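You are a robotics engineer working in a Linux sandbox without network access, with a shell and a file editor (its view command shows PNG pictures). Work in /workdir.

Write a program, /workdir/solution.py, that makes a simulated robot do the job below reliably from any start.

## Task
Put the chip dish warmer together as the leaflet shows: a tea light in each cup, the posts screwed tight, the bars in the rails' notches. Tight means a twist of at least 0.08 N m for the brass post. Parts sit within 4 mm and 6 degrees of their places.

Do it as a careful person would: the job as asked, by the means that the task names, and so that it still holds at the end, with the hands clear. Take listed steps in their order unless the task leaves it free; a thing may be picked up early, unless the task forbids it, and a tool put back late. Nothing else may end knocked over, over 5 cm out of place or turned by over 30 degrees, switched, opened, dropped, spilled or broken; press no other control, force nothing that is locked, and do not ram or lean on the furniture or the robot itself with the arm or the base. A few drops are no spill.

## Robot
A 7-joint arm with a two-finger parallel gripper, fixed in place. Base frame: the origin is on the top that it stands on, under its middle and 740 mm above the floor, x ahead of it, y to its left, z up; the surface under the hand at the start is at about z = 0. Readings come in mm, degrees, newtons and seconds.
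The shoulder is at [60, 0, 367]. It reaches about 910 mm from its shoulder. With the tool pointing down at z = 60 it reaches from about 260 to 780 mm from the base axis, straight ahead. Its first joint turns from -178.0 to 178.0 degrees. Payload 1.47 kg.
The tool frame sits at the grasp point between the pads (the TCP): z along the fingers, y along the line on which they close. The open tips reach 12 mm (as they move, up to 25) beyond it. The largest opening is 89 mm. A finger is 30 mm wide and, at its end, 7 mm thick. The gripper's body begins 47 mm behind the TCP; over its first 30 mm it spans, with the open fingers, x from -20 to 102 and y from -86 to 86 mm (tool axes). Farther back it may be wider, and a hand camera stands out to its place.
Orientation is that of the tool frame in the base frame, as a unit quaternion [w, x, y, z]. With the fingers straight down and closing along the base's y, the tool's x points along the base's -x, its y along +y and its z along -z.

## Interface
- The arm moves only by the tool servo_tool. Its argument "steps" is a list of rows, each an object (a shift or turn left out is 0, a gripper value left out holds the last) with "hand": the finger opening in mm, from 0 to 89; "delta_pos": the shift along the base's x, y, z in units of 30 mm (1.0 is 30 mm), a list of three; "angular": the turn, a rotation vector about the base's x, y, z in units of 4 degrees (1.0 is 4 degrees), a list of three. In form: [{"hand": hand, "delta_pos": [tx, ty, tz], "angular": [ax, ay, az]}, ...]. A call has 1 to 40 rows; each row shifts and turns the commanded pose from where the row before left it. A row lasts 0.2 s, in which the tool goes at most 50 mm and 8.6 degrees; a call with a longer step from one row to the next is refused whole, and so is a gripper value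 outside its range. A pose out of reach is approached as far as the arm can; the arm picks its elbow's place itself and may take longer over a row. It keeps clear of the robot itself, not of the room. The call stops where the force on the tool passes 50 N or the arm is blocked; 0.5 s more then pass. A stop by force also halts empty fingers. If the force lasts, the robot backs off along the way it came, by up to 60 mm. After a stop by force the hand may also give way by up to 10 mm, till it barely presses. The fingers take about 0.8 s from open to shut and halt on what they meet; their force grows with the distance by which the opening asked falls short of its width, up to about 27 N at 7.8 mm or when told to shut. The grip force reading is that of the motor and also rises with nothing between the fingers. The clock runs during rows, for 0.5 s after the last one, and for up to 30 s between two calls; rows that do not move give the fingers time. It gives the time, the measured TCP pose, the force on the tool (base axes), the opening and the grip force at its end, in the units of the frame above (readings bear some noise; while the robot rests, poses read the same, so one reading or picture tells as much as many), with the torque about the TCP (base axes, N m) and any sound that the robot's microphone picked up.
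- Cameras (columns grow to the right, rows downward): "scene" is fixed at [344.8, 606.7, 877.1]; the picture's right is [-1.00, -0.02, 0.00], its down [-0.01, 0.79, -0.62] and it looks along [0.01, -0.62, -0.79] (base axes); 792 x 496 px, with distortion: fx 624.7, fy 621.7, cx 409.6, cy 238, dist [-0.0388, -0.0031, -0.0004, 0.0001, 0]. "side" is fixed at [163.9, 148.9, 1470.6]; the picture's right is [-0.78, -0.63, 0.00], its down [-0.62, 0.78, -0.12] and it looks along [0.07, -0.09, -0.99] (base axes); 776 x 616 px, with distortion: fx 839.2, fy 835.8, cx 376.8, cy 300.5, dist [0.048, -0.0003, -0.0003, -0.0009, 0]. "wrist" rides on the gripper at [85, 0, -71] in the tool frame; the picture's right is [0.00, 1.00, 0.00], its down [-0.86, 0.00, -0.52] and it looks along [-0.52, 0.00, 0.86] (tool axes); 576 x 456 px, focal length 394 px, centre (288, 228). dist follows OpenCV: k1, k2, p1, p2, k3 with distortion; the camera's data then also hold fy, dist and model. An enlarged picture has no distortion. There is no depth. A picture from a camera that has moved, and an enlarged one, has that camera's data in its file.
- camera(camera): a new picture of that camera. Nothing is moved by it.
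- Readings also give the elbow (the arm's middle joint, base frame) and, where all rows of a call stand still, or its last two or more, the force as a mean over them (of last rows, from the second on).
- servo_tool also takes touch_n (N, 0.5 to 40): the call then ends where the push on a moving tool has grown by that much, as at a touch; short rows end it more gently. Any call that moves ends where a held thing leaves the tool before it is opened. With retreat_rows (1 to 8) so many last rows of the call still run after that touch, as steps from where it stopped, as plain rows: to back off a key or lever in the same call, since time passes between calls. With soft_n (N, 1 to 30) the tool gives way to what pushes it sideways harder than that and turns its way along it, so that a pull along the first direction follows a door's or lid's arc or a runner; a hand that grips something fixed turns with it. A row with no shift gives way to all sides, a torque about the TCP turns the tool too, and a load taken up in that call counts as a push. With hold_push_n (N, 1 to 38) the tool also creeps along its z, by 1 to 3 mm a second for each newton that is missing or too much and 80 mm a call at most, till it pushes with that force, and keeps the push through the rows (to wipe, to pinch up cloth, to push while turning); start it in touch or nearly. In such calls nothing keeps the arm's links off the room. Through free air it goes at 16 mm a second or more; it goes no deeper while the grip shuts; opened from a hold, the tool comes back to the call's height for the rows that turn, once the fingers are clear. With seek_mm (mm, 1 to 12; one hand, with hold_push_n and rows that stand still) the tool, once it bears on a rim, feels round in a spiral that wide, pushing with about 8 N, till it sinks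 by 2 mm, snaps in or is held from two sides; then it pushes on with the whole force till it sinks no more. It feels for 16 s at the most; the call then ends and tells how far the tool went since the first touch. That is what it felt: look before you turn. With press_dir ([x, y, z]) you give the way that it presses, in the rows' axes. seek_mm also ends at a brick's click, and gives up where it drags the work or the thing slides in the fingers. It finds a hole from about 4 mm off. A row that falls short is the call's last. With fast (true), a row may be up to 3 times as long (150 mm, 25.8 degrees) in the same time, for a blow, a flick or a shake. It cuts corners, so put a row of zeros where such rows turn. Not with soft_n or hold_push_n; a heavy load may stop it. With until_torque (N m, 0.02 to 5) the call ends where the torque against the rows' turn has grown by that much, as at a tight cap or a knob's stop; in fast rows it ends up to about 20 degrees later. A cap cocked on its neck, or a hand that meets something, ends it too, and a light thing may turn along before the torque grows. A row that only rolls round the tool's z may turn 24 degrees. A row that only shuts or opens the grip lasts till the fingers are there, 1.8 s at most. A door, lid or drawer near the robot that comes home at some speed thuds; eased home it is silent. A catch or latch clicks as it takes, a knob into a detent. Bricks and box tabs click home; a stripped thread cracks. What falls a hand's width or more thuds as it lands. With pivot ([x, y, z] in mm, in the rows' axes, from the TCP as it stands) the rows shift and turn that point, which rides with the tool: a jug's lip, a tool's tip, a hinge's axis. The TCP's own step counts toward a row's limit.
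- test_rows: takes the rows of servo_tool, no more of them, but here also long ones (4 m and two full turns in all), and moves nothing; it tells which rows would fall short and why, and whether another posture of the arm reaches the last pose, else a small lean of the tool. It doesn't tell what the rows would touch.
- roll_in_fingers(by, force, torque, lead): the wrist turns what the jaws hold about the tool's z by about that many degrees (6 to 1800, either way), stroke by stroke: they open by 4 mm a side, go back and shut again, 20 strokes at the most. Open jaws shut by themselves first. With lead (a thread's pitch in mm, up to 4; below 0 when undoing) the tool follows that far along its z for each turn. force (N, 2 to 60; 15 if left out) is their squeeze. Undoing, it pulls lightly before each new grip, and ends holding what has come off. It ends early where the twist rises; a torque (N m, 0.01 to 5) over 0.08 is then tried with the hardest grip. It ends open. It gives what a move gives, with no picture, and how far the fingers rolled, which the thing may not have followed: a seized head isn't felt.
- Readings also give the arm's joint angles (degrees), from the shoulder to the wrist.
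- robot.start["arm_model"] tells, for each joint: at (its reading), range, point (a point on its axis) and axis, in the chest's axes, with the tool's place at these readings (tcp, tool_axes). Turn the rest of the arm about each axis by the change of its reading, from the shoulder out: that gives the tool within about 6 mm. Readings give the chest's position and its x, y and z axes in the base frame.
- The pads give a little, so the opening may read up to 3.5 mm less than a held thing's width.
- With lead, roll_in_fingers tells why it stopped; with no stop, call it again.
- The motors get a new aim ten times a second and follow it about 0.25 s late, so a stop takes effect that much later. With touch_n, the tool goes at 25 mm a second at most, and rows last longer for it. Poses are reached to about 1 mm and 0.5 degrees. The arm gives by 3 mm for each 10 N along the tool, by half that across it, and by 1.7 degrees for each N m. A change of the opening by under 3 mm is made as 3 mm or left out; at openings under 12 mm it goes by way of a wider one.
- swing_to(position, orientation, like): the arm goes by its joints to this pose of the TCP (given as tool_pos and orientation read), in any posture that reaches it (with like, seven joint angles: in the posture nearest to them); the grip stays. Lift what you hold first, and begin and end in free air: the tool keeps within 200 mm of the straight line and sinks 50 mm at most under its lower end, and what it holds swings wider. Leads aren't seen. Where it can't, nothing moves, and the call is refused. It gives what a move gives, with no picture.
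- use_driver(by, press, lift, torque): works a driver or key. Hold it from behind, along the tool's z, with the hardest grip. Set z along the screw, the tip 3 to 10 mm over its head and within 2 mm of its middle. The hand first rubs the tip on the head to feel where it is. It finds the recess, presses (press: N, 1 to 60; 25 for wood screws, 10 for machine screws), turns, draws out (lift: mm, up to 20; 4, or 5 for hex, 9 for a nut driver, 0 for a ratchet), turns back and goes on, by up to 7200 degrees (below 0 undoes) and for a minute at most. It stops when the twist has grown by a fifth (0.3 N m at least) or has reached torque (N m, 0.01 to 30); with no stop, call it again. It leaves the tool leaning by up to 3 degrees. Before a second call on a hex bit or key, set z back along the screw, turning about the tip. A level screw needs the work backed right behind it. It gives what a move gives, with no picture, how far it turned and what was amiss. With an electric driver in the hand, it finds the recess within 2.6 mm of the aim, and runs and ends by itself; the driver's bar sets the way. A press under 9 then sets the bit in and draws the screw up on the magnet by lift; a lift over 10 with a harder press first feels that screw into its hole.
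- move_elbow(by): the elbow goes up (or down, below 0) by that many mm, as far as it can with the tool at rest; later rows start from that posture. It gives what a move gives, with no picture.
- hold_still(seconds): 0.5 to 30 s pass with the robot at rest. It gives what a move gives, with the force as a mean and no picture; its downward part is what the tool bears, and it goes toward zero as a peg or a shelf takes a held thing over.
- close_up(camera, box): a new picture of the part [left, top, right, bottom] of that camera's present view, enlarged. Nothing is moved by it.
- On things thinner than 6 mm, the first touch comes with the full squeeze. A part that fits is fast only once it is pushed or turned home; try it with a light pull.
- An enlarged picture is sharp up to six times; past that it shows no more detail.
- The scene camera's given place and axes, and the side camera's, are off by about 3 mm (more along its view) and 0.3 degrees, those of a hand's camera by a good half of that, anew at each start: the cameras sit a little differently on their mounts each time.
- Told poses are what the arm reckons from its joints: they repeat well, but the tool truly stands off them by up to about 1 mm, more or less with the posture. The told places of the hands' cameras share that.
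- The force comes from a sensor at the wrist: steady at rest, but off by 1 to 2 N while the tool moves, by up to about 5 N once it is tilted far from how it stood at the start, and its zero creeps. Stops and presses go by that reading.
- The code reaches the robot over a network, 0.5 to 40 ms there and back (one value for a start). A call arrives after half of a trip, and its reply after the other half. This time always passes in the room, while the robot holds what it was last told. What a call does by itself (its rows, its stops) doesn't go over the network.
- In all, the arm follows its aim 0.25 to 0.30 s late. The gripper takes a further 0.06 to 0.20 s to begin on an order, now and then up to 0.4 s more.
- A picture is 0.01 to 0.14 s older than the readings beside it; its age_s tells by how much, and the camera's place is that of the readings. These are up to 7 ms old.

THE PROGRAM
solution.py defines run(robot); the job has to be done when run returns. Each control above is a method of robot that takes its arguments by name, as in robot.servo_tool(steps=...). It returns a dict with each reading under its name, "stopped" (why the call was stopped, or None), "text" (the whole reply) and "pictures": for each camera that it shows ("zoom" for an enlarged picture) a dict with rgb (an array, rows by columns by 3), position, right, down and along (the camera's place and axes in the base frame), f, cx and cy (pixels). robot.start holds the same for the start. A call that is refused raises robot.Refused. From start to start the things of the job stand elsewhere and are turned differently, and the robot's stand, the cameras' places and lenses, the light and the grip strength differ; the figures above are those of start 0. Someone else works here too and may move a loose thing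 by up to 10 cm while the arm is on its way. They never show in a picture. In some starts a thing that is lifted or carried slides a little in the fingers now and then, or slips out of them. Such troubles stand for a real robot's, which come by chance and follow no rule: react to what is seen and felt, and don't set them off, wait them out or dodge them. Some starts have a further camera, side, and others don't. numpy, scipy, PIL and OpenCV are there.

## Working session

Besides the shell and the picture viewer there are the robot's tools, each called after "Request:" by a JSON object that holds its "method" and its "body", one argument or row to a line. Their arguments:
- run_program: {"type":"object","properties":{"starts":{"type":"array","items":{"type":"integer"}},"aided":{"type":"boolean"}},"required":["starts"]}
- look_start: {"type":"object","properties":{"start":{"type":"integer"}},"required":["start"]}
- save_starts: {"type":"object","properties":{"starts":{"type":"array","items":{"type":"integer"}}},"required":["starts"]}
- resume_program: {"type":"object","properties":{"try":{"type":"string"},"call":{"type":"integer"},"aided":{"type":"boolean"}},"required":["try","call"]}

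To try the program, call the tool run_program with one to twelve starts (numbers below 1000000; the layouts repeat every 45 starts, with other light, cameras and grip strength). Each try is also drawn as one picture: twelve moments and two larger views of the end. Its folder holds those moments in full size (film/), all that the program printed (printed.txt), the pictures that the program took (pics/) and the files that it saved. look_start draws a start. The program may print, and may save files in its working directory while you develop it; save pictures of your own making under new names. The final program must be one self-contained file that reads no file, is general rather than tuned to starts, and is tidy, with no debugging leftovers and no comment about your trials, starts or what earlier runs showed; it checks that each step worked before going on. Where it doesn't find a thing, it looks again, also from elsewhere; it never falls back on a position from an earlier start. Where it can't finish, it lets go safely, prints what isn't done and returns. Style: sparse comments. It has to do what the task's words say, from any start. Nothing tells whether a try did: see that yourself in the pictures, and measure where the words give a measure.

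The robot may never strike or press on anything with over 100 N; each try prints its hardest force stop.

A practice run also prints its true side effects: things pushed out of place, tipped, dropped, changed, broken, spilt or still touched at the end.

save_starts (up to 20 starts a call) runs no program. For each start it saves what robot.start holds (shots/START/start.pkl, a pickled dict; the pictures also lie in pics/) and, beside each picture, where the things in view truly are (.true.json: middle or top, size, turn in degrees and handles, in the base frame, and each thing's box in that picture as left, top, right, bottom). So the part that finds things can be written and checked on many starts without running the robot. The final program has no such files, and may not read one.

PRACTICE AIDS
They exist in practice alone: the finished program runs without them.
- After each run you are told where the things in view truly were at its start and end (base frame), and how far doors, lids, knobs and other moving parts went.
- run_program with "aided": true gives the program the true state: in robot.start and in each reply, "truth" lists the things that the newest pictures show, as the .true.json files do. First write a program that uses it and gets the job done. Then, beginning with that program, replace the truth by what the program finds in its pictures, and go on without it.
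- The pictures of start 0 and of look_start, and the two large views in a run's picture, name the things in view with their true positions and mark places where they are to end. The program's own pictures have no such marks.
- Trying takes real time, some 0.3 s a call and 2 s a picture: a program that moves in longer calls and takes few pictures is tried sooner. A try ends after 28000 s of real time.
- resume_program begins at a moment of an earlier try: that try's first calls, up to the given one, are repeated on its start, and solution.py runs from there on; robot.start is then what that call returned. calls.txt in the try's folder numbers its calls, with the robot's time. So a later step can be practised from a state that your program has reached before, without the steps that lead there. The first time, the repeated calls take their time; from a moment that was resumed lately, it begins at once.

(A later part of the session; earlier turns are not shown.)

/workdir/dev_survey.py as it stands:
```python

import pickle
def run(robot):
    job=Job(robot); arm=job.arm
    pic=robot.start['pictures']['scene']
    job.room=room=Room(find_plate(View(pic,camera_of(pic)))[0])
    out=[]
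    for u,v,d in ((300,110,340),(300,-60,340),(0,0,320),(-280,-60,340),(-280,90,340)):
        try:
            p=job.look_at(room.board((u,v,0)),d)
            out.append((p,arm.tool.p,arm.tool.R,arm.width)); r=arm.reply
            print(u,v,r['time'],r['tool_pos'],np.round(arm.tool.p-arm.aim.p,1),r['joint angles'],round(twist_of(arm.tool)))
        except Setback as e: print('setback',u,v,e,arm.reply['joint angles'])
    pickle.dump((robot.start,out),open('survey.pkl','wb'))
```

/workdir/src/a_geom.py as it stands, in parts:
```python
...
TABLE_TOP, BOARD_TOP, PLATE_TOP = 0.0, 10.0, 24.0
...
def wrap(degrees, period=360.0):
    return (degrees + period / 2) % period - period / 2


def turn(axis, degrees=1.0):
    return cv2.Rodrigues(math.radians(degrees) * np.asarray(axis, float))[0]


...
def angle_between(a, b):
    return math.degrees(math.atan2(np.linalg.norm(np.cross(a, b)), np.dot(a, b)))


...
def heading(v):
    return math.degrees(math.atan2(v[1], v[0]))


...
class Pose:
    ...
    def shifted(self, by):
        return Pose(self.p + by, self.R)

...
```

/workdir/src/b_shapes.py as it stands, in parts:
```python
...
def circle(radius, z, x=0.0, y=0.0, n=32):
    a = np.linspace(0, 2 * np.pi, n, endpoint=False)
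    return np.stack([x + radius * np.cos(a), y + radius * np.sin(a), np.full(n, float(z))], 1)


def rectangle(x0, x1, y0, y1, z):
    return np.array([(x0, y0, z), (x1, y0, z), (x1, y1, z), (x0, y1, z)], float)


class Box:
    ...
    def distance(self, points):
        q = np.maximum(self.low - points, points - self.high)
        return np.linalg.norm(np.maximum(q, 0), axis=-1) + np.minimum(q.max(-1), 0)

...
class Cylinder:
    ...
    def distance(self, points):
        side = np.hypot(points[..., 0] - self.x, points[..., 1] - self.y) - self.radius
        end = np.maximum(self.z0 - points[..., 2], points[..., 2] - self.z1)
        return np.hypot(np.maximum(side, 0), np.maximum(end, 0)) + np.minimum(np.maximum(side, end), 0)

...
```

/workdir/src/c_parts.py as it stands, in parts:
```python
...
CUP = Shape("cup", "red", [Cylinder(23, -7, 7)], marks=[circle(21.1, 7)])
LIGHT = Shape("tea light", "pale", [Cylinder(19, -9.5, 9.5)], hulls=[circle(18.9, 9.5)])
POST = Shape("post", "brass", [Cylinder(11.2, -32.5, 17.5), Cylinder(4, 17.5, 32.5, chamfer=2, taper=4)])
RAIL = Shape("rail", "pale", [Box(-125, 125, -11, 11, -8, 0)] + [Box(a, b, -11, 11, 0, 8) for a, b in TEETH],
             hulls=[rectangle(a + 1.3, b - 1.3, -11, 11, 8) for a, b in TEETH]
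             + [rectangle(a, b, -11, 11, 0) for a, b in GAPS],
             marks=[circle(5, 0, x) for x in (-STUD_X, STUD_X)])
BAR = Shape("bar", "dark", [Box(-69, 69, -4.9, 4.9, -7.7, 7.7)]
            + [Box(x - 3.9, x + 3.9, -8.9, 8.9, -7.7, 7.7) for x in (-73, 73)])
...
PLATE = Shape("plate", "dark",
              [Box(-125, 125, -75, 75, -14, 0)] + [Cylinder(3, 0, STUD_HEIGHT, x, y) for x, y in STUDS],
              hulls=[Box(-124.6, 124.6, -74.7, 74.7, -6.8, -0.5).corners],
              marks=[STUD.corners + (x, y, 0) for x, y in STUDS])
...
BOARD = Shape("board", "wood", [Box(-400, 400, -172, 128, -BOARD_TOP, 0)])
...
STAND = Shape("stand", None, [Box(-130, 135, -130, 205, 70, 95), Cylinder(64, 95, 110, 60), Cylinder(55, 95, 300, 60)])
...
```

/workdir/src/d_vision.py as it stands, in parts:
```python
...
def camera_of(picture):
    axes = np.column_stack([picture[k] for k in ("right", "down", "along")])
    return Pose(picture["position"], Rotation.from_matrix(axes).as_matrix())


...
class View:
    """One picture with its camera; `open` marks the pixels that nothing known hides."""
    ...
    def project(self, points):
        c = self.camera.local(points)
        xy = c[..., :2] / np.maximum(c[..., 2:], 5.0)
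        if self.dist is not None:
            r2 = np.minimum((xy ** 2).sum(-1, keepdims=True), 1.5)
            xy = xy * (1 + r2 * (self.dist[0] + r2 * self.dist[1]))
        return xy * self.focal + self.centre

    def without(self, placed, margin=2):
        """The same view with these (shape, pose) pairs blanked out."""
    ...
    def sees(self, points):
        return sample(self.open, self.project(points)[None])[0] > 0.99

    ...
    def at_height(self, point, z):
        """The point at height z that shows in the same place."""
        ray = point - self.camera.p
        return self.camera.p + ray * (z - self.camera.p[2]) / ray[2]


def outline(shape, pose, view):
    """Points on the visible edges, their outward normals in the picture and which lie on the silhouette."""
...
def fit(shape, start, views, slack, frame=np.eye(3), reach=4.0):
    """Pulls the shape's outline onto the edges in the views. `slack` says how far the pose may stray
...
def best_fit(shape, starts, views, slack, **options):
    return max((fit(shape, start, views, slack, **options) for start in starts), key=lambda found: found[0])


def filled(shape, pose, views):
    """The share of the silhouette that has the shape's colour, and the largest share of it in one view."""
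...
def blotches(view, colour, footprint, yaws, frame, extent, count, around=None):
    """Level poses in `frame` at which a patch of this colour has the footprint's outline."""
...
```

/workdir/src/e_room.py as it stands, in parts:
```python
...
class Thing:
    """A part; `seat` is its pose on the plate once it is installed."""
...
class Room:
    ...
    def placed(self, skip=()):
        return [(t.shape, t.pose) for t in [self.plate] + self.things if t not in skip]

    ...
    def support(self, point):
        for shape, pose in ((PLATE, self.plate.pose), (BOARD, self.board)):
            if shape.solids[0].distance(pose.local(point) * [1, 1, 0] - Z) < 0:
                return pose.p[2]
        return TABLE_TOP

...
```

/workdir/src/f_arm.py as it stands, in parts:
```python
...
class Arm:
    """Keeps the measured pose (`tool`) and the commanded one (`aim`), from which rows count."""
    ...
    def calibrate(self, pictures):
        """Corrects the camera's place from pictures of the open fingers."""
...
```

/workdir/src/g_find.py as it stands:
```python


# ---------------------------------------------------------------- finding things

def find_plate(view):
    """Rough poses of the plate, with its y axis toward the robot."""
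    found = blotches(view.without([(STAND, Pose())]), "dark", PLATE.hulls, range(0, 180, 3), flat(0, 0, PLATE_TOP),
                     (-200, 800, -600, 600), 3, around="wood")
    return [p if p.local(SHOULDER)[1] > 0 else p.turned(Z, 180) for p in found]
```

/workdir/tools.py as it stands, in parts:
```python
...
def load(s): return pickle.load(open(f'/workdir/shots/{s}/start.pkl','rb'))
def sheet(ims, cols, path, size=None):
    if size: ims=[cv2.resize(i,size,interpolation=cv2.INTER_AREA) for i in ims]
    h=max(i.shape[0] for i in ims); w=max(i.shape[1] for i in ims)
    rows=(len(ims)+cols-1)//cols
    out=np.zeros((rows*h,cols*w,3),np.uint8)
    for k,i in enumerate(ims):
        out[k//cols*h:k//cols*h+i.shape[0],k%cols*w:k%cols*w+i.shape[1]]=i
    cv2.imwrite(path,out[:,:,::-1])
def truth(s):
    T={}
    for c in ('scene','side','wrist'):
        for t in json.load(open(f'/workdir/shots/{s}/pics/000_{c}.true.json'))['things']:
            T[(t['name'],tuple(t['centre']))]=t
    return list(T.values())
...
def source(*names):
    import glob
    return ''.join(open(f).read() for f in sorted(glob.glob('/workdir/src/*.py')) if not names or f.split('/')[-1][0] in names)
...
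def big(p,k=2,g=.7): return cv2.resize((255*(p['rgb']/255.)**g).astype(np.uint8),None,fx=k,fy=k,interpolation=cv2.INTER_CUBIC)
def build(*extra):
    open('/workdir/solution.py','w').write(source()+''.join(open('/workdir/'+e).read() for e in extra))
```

Request:
{"method": "run_program", "body": {
  "starts": [1,5,8,20,23,33]
}}

```text
start 1: the program ran to its end; ended at 15 s after 10 calls; force stops 0; side effects: none; picture: runs/013_start1/film.png
truly, at the start (base frame, mm): candle cup middle [603.0, 59.0, 17.0], turned 80.0 degrees; tea light middle [516.0, 156.0, 18.0], turned -169.0 degrees; candle cup middle [509.0, -37.0, 17.0], turned 135.0 degrees; tea light middle [554.0, -3.0, 20.0], turned 46.0 degrees; candle cup middle [414.0, -112.0, 17.0], turned 71.0 degrees; tea light middle [481.0, 81.0, 20.0], turned 119.0 degrees; notched rail middle [132.0, -415.0, 18.0], turned -135.0 degrees; notched rail middle [87.0, -370.0, 18.0], turned -135.0 degrees; grid bar middle [64.0, -226.0, 18.0], turned -135.0 degrees; grid bar middle [24.0, -266.0, 18.0], turned -135.0 degrees; grid bar middle [-15.0, -305.0, 18.0], turned -135.0 degrees; grid bar middle [-55.0, -345.0, 18.0], turned -135.0 degrees; brass post middle [389.0, 279.0, 11.0], turned 156.0 degrees; brass post middle [316.0, 89.0, 21.0], turned 75.0 degrees; brass post middle [309.0, 195.0, 11.0], turned -23.0 degrees; brass post middle [271.0, 154.0, 11.0], turned -98.0 degrees
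truly, at the end (base frame, mm): candle cup middle [603.0, 59.0, 17.0], turned 80.0 degrees; tea light middle [516.0, 156.0, 18.0], turned -169.0 degrees; candle cup middle [509.0, -37.0, 17.0], turned 135.0 degrees; tea light middle [554.0, -3.0, 20.0], turned 46.0 degrees; candle cup middle [414.0, -112.0, 17.0], turned 71.0 degrees; tea light middle [481.0, 81.0, 20.0], turned 119.0 degrees; notched rail middle [132.0, -415.0, 18.0], turned -135.0 degrees; notched rail middle [87.0, -370.0, 18.0], turned -135.0 degrees; grid bar middle [64.0, -226.0, 18.0], turned -135.0 degrees; grid bar middle [24.0, -266.0, 18.0], turned -135.0 degrees; grid bar middle [-15.0, -305.0, 18.0], turned -135.0 degrees; grid bar middle [-55.0, -345.0, 18.0], turned -135.0 degrees; brass post middle [389.0, 279.0, 11.0], turned 156.0 degrees; brass post middle [316.0, 89.0, 21.0], turned 75.0 degrees; brass post middle [309.0, 195.0, 11.0], turned -23.0 degrees; brass post middle [271.0, 154.0, 11.0], turned -98.0 degrees
300 110 5.7 [371.4, 163.1, 247.3] [-0.1 -0.5 -0.6] [2.7, -32.0, 30.3, 164.2, 32.3, 27.0, -22.6] 0
300 -60 8.1 [492.6, 40.2, 247.0] [ 0.2  0.6 -0.9] [-22.6, -11.8, 29.4, 149.9, 14.9, 20.9, -11.3] 0
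0 0 11.1 [290.9, -180.3, 211.9] [ 0.  -0.5 -1.2] [-48.9, -25.1, 11.9, 161.4, 7.3, 43.3, -5.7] 0
-280 -60 13.3 [72.2, -380.7, 247.0] [ 0.4 -0.5 -0.9] [-83.0, -21.7, -6.1, 160.1, -4.2, 21.8, 3.0] 0
-280 90 14.7 [-51.0, -311.6, 241.9] [ 0.6  0.5 -0.7] [-99.6, -28.0, -11.1, 161.0, -8.2, 36.7, 6.0] 0

start 5: the program ran to its end; ended at 16 s after 10 calls; force stops 0; side effects: none; picture: runs/013_start5/film.png
truly, at the start (base frame, mm): candle cup middle [614.0, 24.0, 17.0], turned 83.0 degrees; tea light middle [564.0, 112.0, 20.0], turned -35.0 degrees; candle cup middle [502.0, 40.0, 17.0], turned 139.0 degrees; tea light middle [517.0, 210.0, 20.0], turned -139.0 degrees; candle cup middle [489.0, -47.0, 17.0], turned 74.0 degrees; tea light middle [403.0, 40.0, 20.0], turned -155.0 degrees; notched rail middle [136.0, -400.0, 18.0], turned 51.0 degrees; notched rail middle [122.0, -334.0, 18.0], turned -135.0 degrees; grid bar middle [99.0, -191.0, 18.0], turned -135.0 degrees; grid bar middle [59.0, -231.0, 18.0], turned -135.0 degrees; grid bar middle [20.0, -270.0, 18.0], turned -135.0 degrees; grid bar middle [-66.0, -363.0, 9.0], turned -137.0 degrees; brass post middle [457.0, 173.0, 21.0], turned 172.0 degrees; brass post middle [334.0, 180.0, 18.0], turned 95.0 degrees; brass post middle [287.0, 159.0, 11.0], turned -94.0 degrees; brass post middle [339.0, 85.0, 43.0], turned -135.0 degrees
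truly, at the end (base frame, mm): candle cup middle [614.0, 24.0, 17.0], turned 83.0 degrees; tea light middle [564.0, 112.0, 20.0], turned -35.0 degrees; candle cup middle [502.0, 40.0, 17.0], turned 139.0 degrees; tea light middle [517.0, 210.0, 20.0], turned -139.0 degrees; candle cup middle [489.0, -47.0, 17.0], turned 74.0 degrees; tea light middle [403.0, 40.0, 20.0], turned -155.0 degrees; notched rail middle [136.0, -400.0, 18.0], turned 51.0 degrees; notched rail middle [122.0, -334.0, 18.0], turned -135.0 degrees; grid bar middle [99.0, -191.0, 18.0], turned -135.0 degrees; grid bar middle [59.0, -231.0, 18.0], turned -135.0 degrees; grid bar middle [20.0, -270.0, 18.0], turned -135.0 degrees; grid bar middle [-66.0, -363.0, 9.0], turned -137.0 degrees; brass post middle [457.0, 173.0, 21.0], turned 172.0 degrees; brass post middle [334.0, 180.0, 18.0], turned 95.0 degrees; brass post middle [287.0, 159.0, 11.0], turned -94.0 degrees; brass post middle [339.0, 85.0, 43.0], turned -135.0 degrees
300 110 7.0 [408.8, 219.1, 249.0] [0.3 0.1 1. ] [16.5, -15.8, 17.0, 154.1, 11.1, 21.6, -8.3] 0
300 -60 9.2 [529.8, 95.6, 249.3] [-0.2  0.   1.3] [1.7, -2.5, 9.9, 141.3, 1.0, 21.1, -0.9] 0
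0 0 12.1 [324.5, -96.9, 220.1] [0.3 0.7 0.6] [-18.5, -33.1, -1.9, 167.0, -1.6, 41.1, 1.0] 0
-280 -60 14.5 [114.8, -346.5, 247.7] [-0.3 -0.1  1.4] [-61.8, -28.0, -21.6, 160.7, -17.7, 31.8, 12.3] 0
-280 90 16.2 [-13.4, -278.0, 238.4] [0.4 0.9 1. ] [-93.5, -34.8, -12.6, 164.1, -9.6, 45.7, 7.3] 0

start 8: the program ran to its end; ended at 11 s after 10 calls; force stops 0; side effects: none; picture: runs/013_start8/film.png
truly, at the start (base frame, mm): candle cup middle [367.0, 587.0, 17.0], turned -36.0 degrees; tea light middle [207.0, 470.0, 20.0], turned -142.0 degrees; candle cup middle [388.0, 490.0, 17.0], turned 38.0 degrees; tea light middle [270.0, 490.0, 20.0], turned -90.0 degrees; candle cup middle [395.0, 408.0, 17.0], turned 162.0 degrees; tea light middle [231.0, 391.0, 20.0], turned -46.0 degrees; notched rail middle [399.0, -122.0, 18.0], turned 86.0 degrees; notched rail middle [323.0, -50.0, 18.0], turned -90.0 degrees; grid bar middle [205.0, 35.0, 18.0], turned -90.0 degrees; grid bar middle [202.0, -200.0, 9.0], turned 95.0 degrees; grid bar middle [205.0, -77.0, 18.0], turned -90.0 degrees; grid bar middle [205.0, -133.0, 18.0], turned -90.0 degrees; brass post middle [38.0, 550.0, 11.0], turned -157.0 degrees; brass post middle [78.0, 441.0, 11.0], turned 126.0 degrees; brass post middle [100.0, 479.0, 15.0], turned -141.0 degrees; brass post middle [141.0, 434.0, 21.0], turned 125.0 degrees
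truly, at the end (base frame, mm): candle cup middle [367.0, 587.0, 17.0], turned -36.0 degrees; tea light middle [207.0, 470.0, 20.0], turned -142.0 degrees; candle cup middle [388.0, 490.0, 17.0], turned 38.0 degrees; tea light middle [270.0, 490.0, 20.0], turned -90.0 degrees; candle cup middle [395.0, 408.0, 17.0], turned 162.0 degrees; tea light middle [231.0, 391.0, 20.0], turned -46.0 degrees; notched rail middle [399.0, -122.0, 18.0], turned 86.0 degrees; notched rail middle [323.0, -50.0, 18.0], turned -90.0 degrees; grid bar middle [205.0, 35.0, 18.0], turned -90.0 degrees; grid bar middle [202.0, -200.0, 9.0], turned 95.0 degrees; grid bar middle [205.0, -77.0, 18.0], turned -90.0 degrees; grid bar middle [205.0, -133.0, 18.0], turned -90.0 degrees; brass post middle [38.0, 550.0, 11.0], turned -157.0 degrees; brass post middle [78.0, 441.0, 11.0], turned 126.0 degrees; brass post middle [100.0, 479.0, 15.0], turned -141.0 degrees; brass post middle [141.0, 434.0, 21.0], turned 125.0 degrees
300 110 4.2 [139.5, 541.7, 248.3] [-0.2  0.  -0.1] [76.9, 9.2, 4.7, 127.0, -1.5, 23.8, 0.9] 0
300 -60 5.5 [311.5, 541.3, 247.9] [-0.9  0.5 -0.5] [68.6, 17.5, -3.7, 115.4, 2.8, 27.4, -2.3] 0
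0 0 7.7 [263.3, 250.7, 226.4] [-0.6 -0.6 -1. ] [58.1, -30.5, -9.1, 167.9, -8.8, 27.4, 6.0] 0
-280 -60 9.9 [357.6, -58.8, 242.9] [-0.5 -0.8 -0.2] [11.1, -37.4, -25.1, 164.6, -22.3, 42.2, 16.1] 0
-280 90 11.2 [272.2, -103.7, 211.7] [-0.4  0.7  0.2] [3.4, -33.4, -31.3, 162.3, -18.6, 58.8, 15.4] 0

start 20: the program ran to its end; ended at 11 s after 10 calls; force stops 0; side effects: none; picture: runs/013_start20/film.png
truly, at the start (base frame, mm): candle cup middle [415.0, 570.0, 17.0], turned -97.0 degrees; tea light middle [282.0, 567.0, 20.0], turned 153.0 degrees; candle cup middle [355.0, 490.0, 17.0], turned -90.0 degrees; tea light middle [235.0, 472.0, 20.0], turned -137.0 degrees; candle cup middle [380.0, 241.0, 17.0], turned 61.0 degrees; tea light middle [270.0, 410.0, 20.0], turned -90.0 degrees; notched rail middle [387.0, -50.0, 18.0], turned -90.0 degrees; notched rail middle [323.0, -50.0, 18.0], turned -90.0 degrees; grid bar middle [205.0, 35.0, 18.0], turned -90.0 degrees; grid bar middle [205.0, -21.0, 18.0], turned -90.0 degrees; grid bar middle [205.0, -77.0, 18.0], turned -90.0 degrees; grid bar middle [205.0, -192.0, 15.0], turned 80.0 degrees; brass post middle [175.0, 643.0, 12.0], turned 18.0 degrees; brass post middle [90.0, 403.0, 11.0], turned 164.0 degrees; brass post middle [107.0, 442.0, 16.0], turned -141.0 degrees; brass post middle [152.0, 508.0, 21.0], turned -175.0 degrees
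truly, at the end (base frame, mm): candle cup middle [415.0, 570.0, 17.0], turned -97.0 degrees; tea light middle [282.0, 567.0, 20.0], turned 153.0 degrees; candle cup middle [355.0, 490.0, 17.0], turned -90.0 degrees; tea light middle [235.0, 472.0, 20.0], turned -137.0 degrees; candle cup middle [380.0, 241.0, 17.0], turned 61.0 degrees; tea light middle [270.0, 410.0, 20.0], turned -90.0 degrees; notched rail middle [387.0, -50.0, 18.0], turned -90.0 degrees; notched rail middle [323.0, -50.0, 18.0], turned -90.0 degrees; grid bar middle [205.0, 35.0, 18.0], turned -90.0 degrees; grid bar middle [205.0, -21.0, 18.0], turned -90.0 degrees; grid bar middle [205.0, -77.0, 18.0], turned -90.0 degrees; grid bar middle [205.0, -192.0, 15.0], turned 80.0 degrees; brass post middle [175.0, 643.0, 12.0], turned 18.0 degrees; brass post middle [90.0, 403.0, 11.0], turned 164.0 degrees; brass post middle [107.0, 442.0, 16.0], turned -141.0 degrees; brass post middle [152.0, 508.0, 21.0], turned -175.0 degrees
300 110 4.8 [132.5, 548.4, 248.4] [-0.7  0.3  0.1] [30.3, 16.9, 52.6, 124.6, -27.7, 27.1, 20.1] 0
300 -60 6.2 [305.6, 547.7, 247.6] [-0.5  0.3 -0.7] [24.8, 24.5, 43.6, 113.3, -30.2, 31.3, 20.5] 0
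0 0 8.1 [257.2, 257.9, 226.2] [-0.1 -0.3 -1.1] [22.3, -34.7, 36.9, 166.0, 37.3, 32.3, -25.9] 0
-280 -60 10.2 [371.4, -54.6, 237.0] [-1.1 -0.5 -0.6] [-28.2, -28.1, 19.1, 159.3, 13.6, 43.2, -10.4] 0
-280 90 11.4 [268.0, -94.6, 210.8] [-0.5  0.5 -0.5] [-36.7, -32.1, 12.9, 164.4, 8.2, 57.0, -6.6] 0

start 23: the program ran to its end; ended at 12 s after 10 calls; force stops 0; side effects: none; picture: runs/013_start23/film.png
truly, at the start (base frame, mm): candle cup middle [311.0, 500.0, 17.0], turned 174.0 degrees; tea light middle [236.0, 525.0, 18.0], turned 100.0 degrees; candle cup middle [369.0, 398.0, 17.0], turned -102.0 degrees; tea light middle [415.0, 492.0, 20.0], turned 22.0 degrees; candle cup middle [279.0, 290.0, 17.0], turned -77.0 degrees; tea light middle [222.0, 354.0, 20.0], turned 85.0 degrees; notched rail middle [410.0, -106.0, 18.0], turned 91.0 degrees; notched rail middle [323.0, -150.0, 18.0], turned -90.0 degrees; grid bar middle [205.0, -65.0, 18.0], turned -90.0 degrees; grid bar middle [205.0, -121.0, 18.0], turned -90.0 degrees; grid bar middle [205.0, -177.0, 18.0], turned -90.0 degrees; grid bar middle [205.0, -233.0, 18.0], turned -90.0 degrees; brass post middle [180.0, 511.0, 21.0], turned -104.0 degrees; brass post middle [146.0, 365.0, 21.0], turned 68.0 degrees; brass post middle [127.0, 405.0, 21.0], turned -113.0 degrees; brass post middle [86.0, 345.0, 11.0], turned 102.0 degrees
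truly, at the end (base frame, mm): candle cup middle [311.0, 500.0, 17.0], turned 174.0 degrees; tea light middle [236.0, 525.0, 18.0], turned 100.0 degrees; candle cup middle [369.0, 398.0, 17.0], turned -102.0 degrees; tea light middle [415.0, 492.0, 20.0], turned 22.0 degrees; candle cup middle [279.0, 290.0, 17.0], turned -77.0 degrees; tea light middle [222.0, 354.0, 20.0], turned 85.0 degrees; notched rail middle [410.0, -106.0, 18.0], turned 91.0 degrees; notched rail middle [323.0, -150.0, 18.0], turned -90.0 degrees; grid bar middle [205.0, -65.0, 18.0], turned -90.0 degrees; grid bar middle [205.0, -121.0, 18.0], turned -90.0 degrees; grid bar middle [205.0, -177.0, 18.0], turned -90.0 degrees; grid bar middle [205.0, -233.0, 18.0], turned -90.0 degrees; brass post middle [180.0, 511.0, 21.0], turned -104.0 degrees; brass post middle [146.0, 365.0, 21.0], turned 68.0 degrees; brass post middle [127.0, 405.0, 21.0], turned -113.0 degrees; brass post middle [86.0, 345.0, 11.0], turned 102.0 degrees
300 110 4.2 [144.5, 437.1, 249.0] [-0.  -0.5  0.8] [51.6, -9.8, 28.7, 148.0, 11.3, 20.7, -8.1] 0
300 -60 5.6 [318.1, 435.6, 248.7] [ 0.5 -0.6  0.5] [37.9, 2.4, 21.4, 135.7, -1.7, 22.0, 0.9] 0
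0 0 7.7 [303.8, 161.6, 219.7] [-0.5 -0.5  0.1] [27.9, -30.4, 6.5, 165.3, 5.1, 39.8, -3.7] 0
-280 -60 10.2 [337.8, -169.0, 247.1] [-0.1 -0.6  0.6] [-21.1, -33.9, -12.1, 165.9, -12.0, 32.7, 8.4] 0
-280 90 11.7 [211.9, -228.1, 231.2] [-0.1 -0.4  0.7] [-37.4, -34.1, -20.2, 162.7, -14.5, 50.5, 11.0] 0

start 33: the program ran to its end; ended at 16 s after 10 calls; force stops 0; side effects: none; picture: runs/013_start33/film.png
truly, at the start (base frame, mm): candle cup middle [643.0, 43.0, 16.0], turned -2.0 degrees; tea light middle [544.0, 127.0, 20.0], turned 63.0 degrees; candle cup middle [544.0, 20.0, 17.0], turned -3.0 degrees; tea light middle [407.0, 39.0, 20.0], turned -173.0 degrees; candle cup middle [470.0, -32.0, 17.0], turned -135.0 degrees; tea light middle [489.0, 186.0, 20.0], turned 36.0 degrees; notched rail middle [168.0, -380.0, 18.0], turned -135.0 degrees; notched rail middle [-44.0, -364.0, 16.0], turned -51.0 degrees; grid bar middle [99.0, -191.0, 18.0], turned -135.0 degrees; grid bar middle [59.0, -231.0, 18.0], turned -135.0 degrees; grid bar middle [20.0, -270.0, 18.0], turned -135.0 degrees; grid bar middle [-20.0, -310.0, 18.0], turned -135.0 degrees; brass post middle [428.0, 251.0, 21.0], turned 174.0 degrees; brass post middle [347.0, 225.0, 11.0], turned 174.0 degrees; brass post middle [370.0, 151.0, 21.0], turned 157.0 degrees; brass post middle [306.0, 174.0, 11.0], turned -45.0 degrees
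truly, at the end (base frame, mm): candle cup middle [643.0, 43.0, 16.0], turned -2.0 degrees; tea light middle [544.0, 127.0, 20.0], turned 63.0 degrees; candle cup middle [544.0, 20.0, 17.0], turned -3.0 degrees; tea light middle [407.0, 39.0, 20.0], turned -173.0 degrees; candle cup middle [470.0, -32.0, 17.0], turned -135.0 degrees; tea light middle [489.0, 186.0, 20.0], turned 36.0 degrees; notched rail middle [168.0, -380.0, 18.0], turned -135.0 degrees; notched rail middle [-44.0, -364.0, 16.0], turned -51.0 degrees; grid bar middle [99.0, -191.0, 18.0], turned -135.0 degrees; grid bar middle [59.0, -231.0, 18.0], turned -135.0 degrees; grid bar middle [20.0, -270.0, 18.0], turned -135.0 degrees; grid bar middle [-20.0, -310.0, 18.0], turned -135.0 degrees; brass post middle [428.0, 251.0, 21.0], turned 174.0 degrees; brass post middle [347.0, 225.0, 11.0], turned 174.0 degrees; brass post middle [370.0, 151.0, 21.0], turned 157.0 degrees; brass post middle [306.0, 174.0, 11.0], turned -45.0 degrees
300 110 7.1 [408.6, 200.8, 247.3] [-0.4  0.3 -0.7] [21.9, -17.2, 9.0, 156.2, 5.5, 20.8, -3.6] 0
300 -60 9.3 [529.8, 78.4, 247.1] [-0.5  1.4 -0.9] [8.5, -2.7, 1.0, 142.0, 0.7, 20.8, -0.3] 0
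0 0 11.6 [321.2, -119.0, 218.2] [-1.3  1.1 -1.2] [-14.7, -31.7, -11.4, 166.1, -8.9, 40.4, 6.3] 0
-280 -60 14.6 [111.2, -344.2, 247.1] [-0.4 -0.  -0.9] [-60.6, -31.9, -25.8, 165.0, -27.6, 26.5, 18.9] 0
-280 90 16.4 [-12.5, -296.8, 236.9] [ 0.3  0.5 -0.5] [-88.7, -30.3, -16.2, 161.2, -11.6, 43.6, 8.9] 0
```

```bash
cd /workdir
ls runs/013_start5; python3 -c "
from tools import *
ims=[]
for s in (5,8,23,33):
    st,out=pickle.load(open(f'runs/013_start{s}/survey.pkl','rb')); ims+=[o[0]['rgb'] for o in out]
sheet(ims,5,'v/a.png',(432,342))
"
```

```text
calls.txt
film
film.png
pics
printed.txt
solution.py
survey.pkl
```

View /workdir/v/a.png

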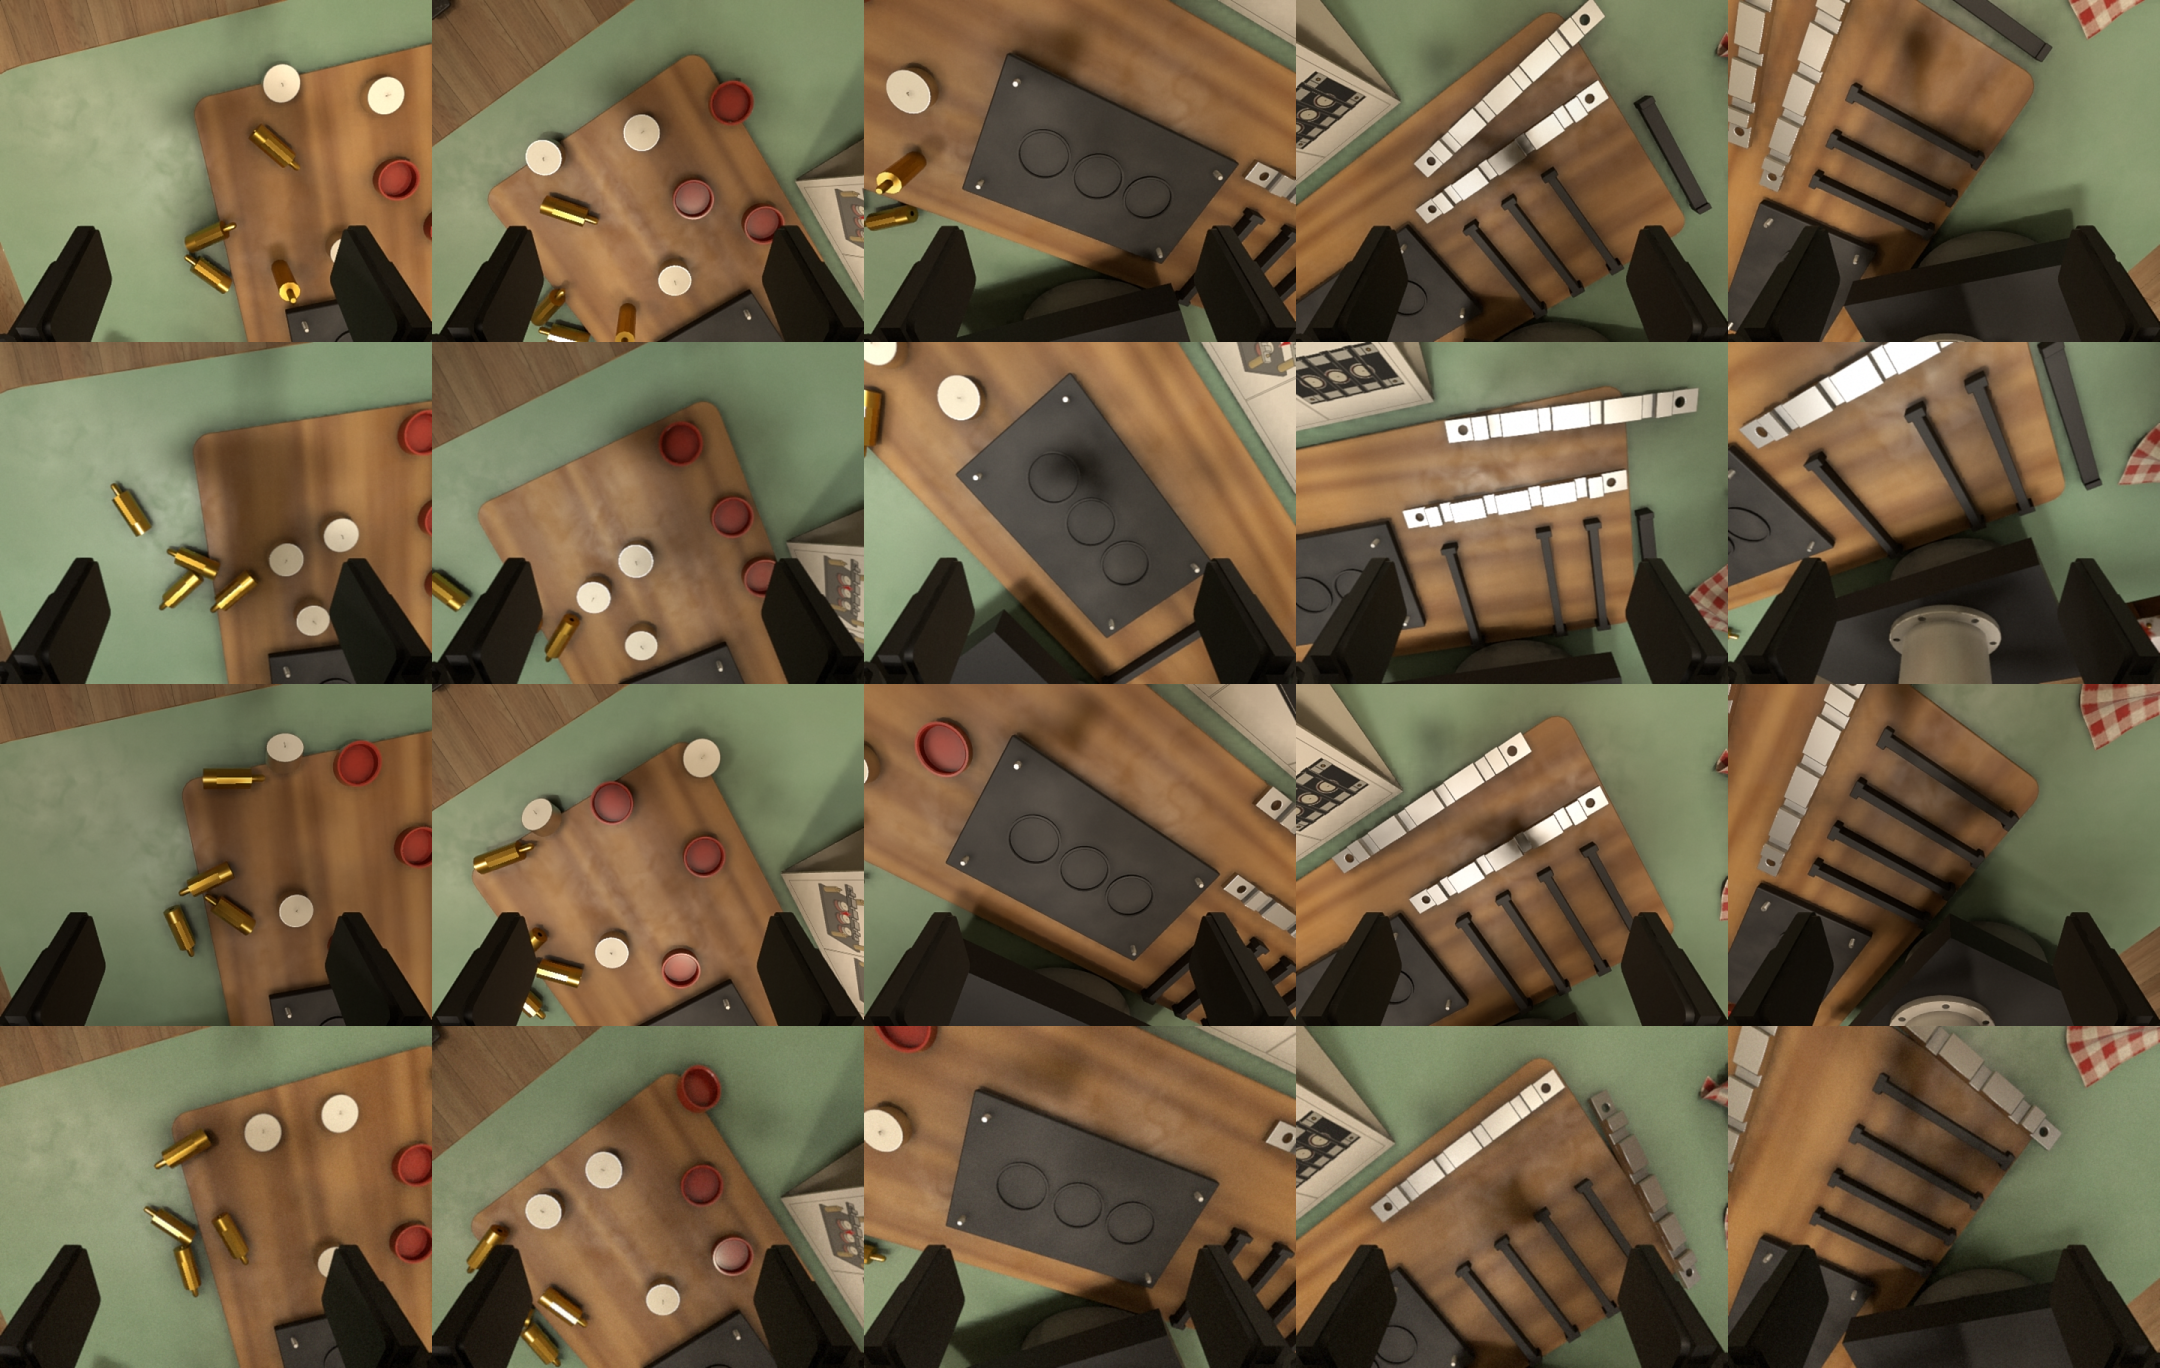

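```bash
cd /workdir && cat >> src/g_find.py <<'E'


FOOTPRINTS = {CUP: ([circle(22, 0)], [0]), LIGHT: ([circle(18, 0)], [0]),
              POST: ([rectangle(-24, 24, -10, 10, 0)], range(0, 180, 15)),
              RAIL: ([rectangle(-124, 124, -10, 10, 0)], range(0, 180, 3)),
              BAR: ([rectangle(-76, 76, -6, 6, 0)], range(0, 180, 4))}
ATTITUDES = {CUP: [np.eye(3)], LIGHT: [np.eye(3)], POST: [turn(Y, 90), turn(Y, -90), np.eye(3)],
             RAIL: [np.eye(3)], BAR: [np.eye(3), turn(X, 90)]}
SHOWING = {LIGHT: 9.5 * Z, POST: -7.5 * Z, RAIL: 5 * Z}
COUNTS = {RAIL: 2, BAR: 4, CUP: 3, POST: 4, LIGHT: 3}


def resting_poses(shape, spot, view, room):
    """The ways in which the shape may rest so as to show at this spot."""
    middle = SHOWING.get(shape, np.zeros(3))
    local = room.board.local(spot.p) * [1, 1, 0]
    gaps = np.concatenate([local - BOARD.bounds.high, BOARD.bounds.low - local])[[0, 1, 3, 4]]
    outward = room.board.R @ (X, Y, -X, -Y)[gaps.argmax()]
    rests = [(np.eye(3), room.support(spot.p))]
    if abs(gaps.max()) < 30:
        rests = [(np.eye(3), BOARD_TOP), (np.eye(3), TABLE_TOP), (turn(np.cross(Z, outward), 22), BOARD_TOP - 3)]
    poses = []
    for attitude, (tilt, ground) in itertools.product(ATTITUDES[shape], rests):
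        R = tilt @ spot.R @ attitude
        height = ground - (shape.corners @ attitude[2]).min() + (R @ middle)[2]
        poses.append(Pose(view.at_height(spot.p, height) - R @ middle, R))
    return poses


def plausible(shape, score, pose, views, room):
    fill, share = filled(shape, pose, views)
    foot = pose(shape.corners)[:, 2].min()
    return score > 0.15 and fill > 0.5 and share > 0.45 and TABLE_TOP - 7 < foot < room.support(pose.p) + 14


def overlap(shape, pose, thing):
    return (thing.shape.distance(thing.pose.local(pose(shape.skin))) < -3).mean() > 0.03 or (
        np.linalg.norm(pose.p - thing.pose.p) < 12)


def detect(shape, views, room, others, extent=(-540, 540, -230, 340)):
    """Things of this shape in the views that are none of the others, the clearest first."""
    footprint, yaws = FOOTPRINTS[shape]
    frame = room.board.shifted((19 if shape is LIGHT else 10) * Z)
    spots, fits = [], []
    for view in views:
        for spot in blotches(view, shape.colour, footprint, yaws, frame, extent, COUNTS[shape] + 2):
            if any(np.linalg.norm(spot.p - done) < 10 for done in spots):
                continue
            useful = [v for v in views if v.sees(spot(np.vstack(footprint))).any()]
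            score, pose = best_fit(shape, resting_poses(shape, spot, view, room), useful, (8, 8, 4, 8, 8, 8))
            score, pose = fit(shape, pose, useful, (4, 4, 4, 8, 8, 8), reach=2)
            if plausible(shape, score, pose, useful, room):
                fits.append((score, pose, useful))
                spots.append(spot.p)
    found = []
    for score, pose, useful in sorted(fits, key=lambda f: -f[0]):
        if not any(overlap(shape, pose, other) for other in others + found):
            found.append(Thing(shape, pose))
            found[-1].views, found[-1].score = useful, score
    return found
E
cat > t8.py <<'E'
from tools import *
G={}; exec(source(),G); globals().update(G)
import time,sys,glob
NAME={'candle cup':CUP,'tea light':LIGHT,'brass post':POST,'notched rail':RAIL,'grid bar':BAR}
ims=[]
for f in sys.argv[1:]:
    s=int(f.split('start')[1]); st,out=pickle.load(open(f+'/survey.pkl','rb'))
    class R: start=st
    arm=Arm(R); arm.calibrate([o[0] for o in out]); vs=[]
    for p,tp,tR,w in out: arm.tool=Pose(tp,tR); arm.width=w; vs.append(arm.view(p).without([(STAND,Pose())]))
    pic=st['pictures']['scene']; pl=find_plate(View(pic,camera_of(pic)))[0]
    sc,pl=fit(PLATE,pl,vs,(10,10,.3,.1,.1,3),reach=10); room=Room(pl); sb,b=fit(BOARD,room.board,vs,(10,10,.1,.1,.1,2))
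    print('== start',s,'plate',pl.p.round(1),round(heading(pl.R[:,0]),2),round(sc,2),'board',room.board.local(b.p).round(1),round(sb,2))
    vs=[v.without(room.placed()) for v in vs]; T=truth(s%45); vs0=vs
    for sh in COUNTS:
        t=time.time(); found=detect(sh,vs,room,room.things); line=''
        for th in found:
            tt=min([x for x in T if NAME[x['name']] is sh],key=lambda x:np.linalg.norm(x['centre']-th.pose.p)); e=th.pose.p-tt['centre']
            tilt=angle_between(th.pose.R[:,2],Z); h=wrap(heading(th.pose.R[:,2])-tt['yaw']-90) if sh is POST else 0
            line+=f" [{th.score:.2f} f{filled(sh,th.pose,th.views)[0]:.2f} e{np.linalg.norm(e[:2]):.1f},{e[2]:.1f} t{tilt:.0f}/{tt['tilt']}"+(f" h{h:.0f}]" if sh is POST else ']')
        print(f'{sh.name:9s}{time.time()-t:4.1f}s',line); room.things+=found[:COUNTS[sh]]
    for o,v in zip(out,vs0):
        im=big(o[0],1,.7)
        for th in room.things: 
            sp=outline(th.shape,th.pose,v)[0]
            for u,w in v.project(sp): cv2.circle(im,(int(u+.5),int(w+.5)),0,(0,255,255),-1)
        ims.append(im)
sheet(ims[:15],5,'v/a.png',(480,380))
E
python3 t8.py runs/013_*
```

```text
== start 1 plate [ 227.4 -128.3   23.9] 44.83 0.25 board [-0.2  3.4 -0. ] 0.38Traceback (most recent call last):
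  File "/workdir/t8.py", line 16, in <module>
    t=time.time(); found=detect(sh,vs,room,room.things); line=''
                         ~~~~~~^^^^^^^^^^^^^^^^^^^^^^^^
  File "<string>", line 658, in detect
  File "<string>", line 400, in best_fit
  File "<string>", line 400, in <genexpr>
  File "<string>", line 387, in fit
ValueError: not enough values to unpack (expected 3, got 0)
```

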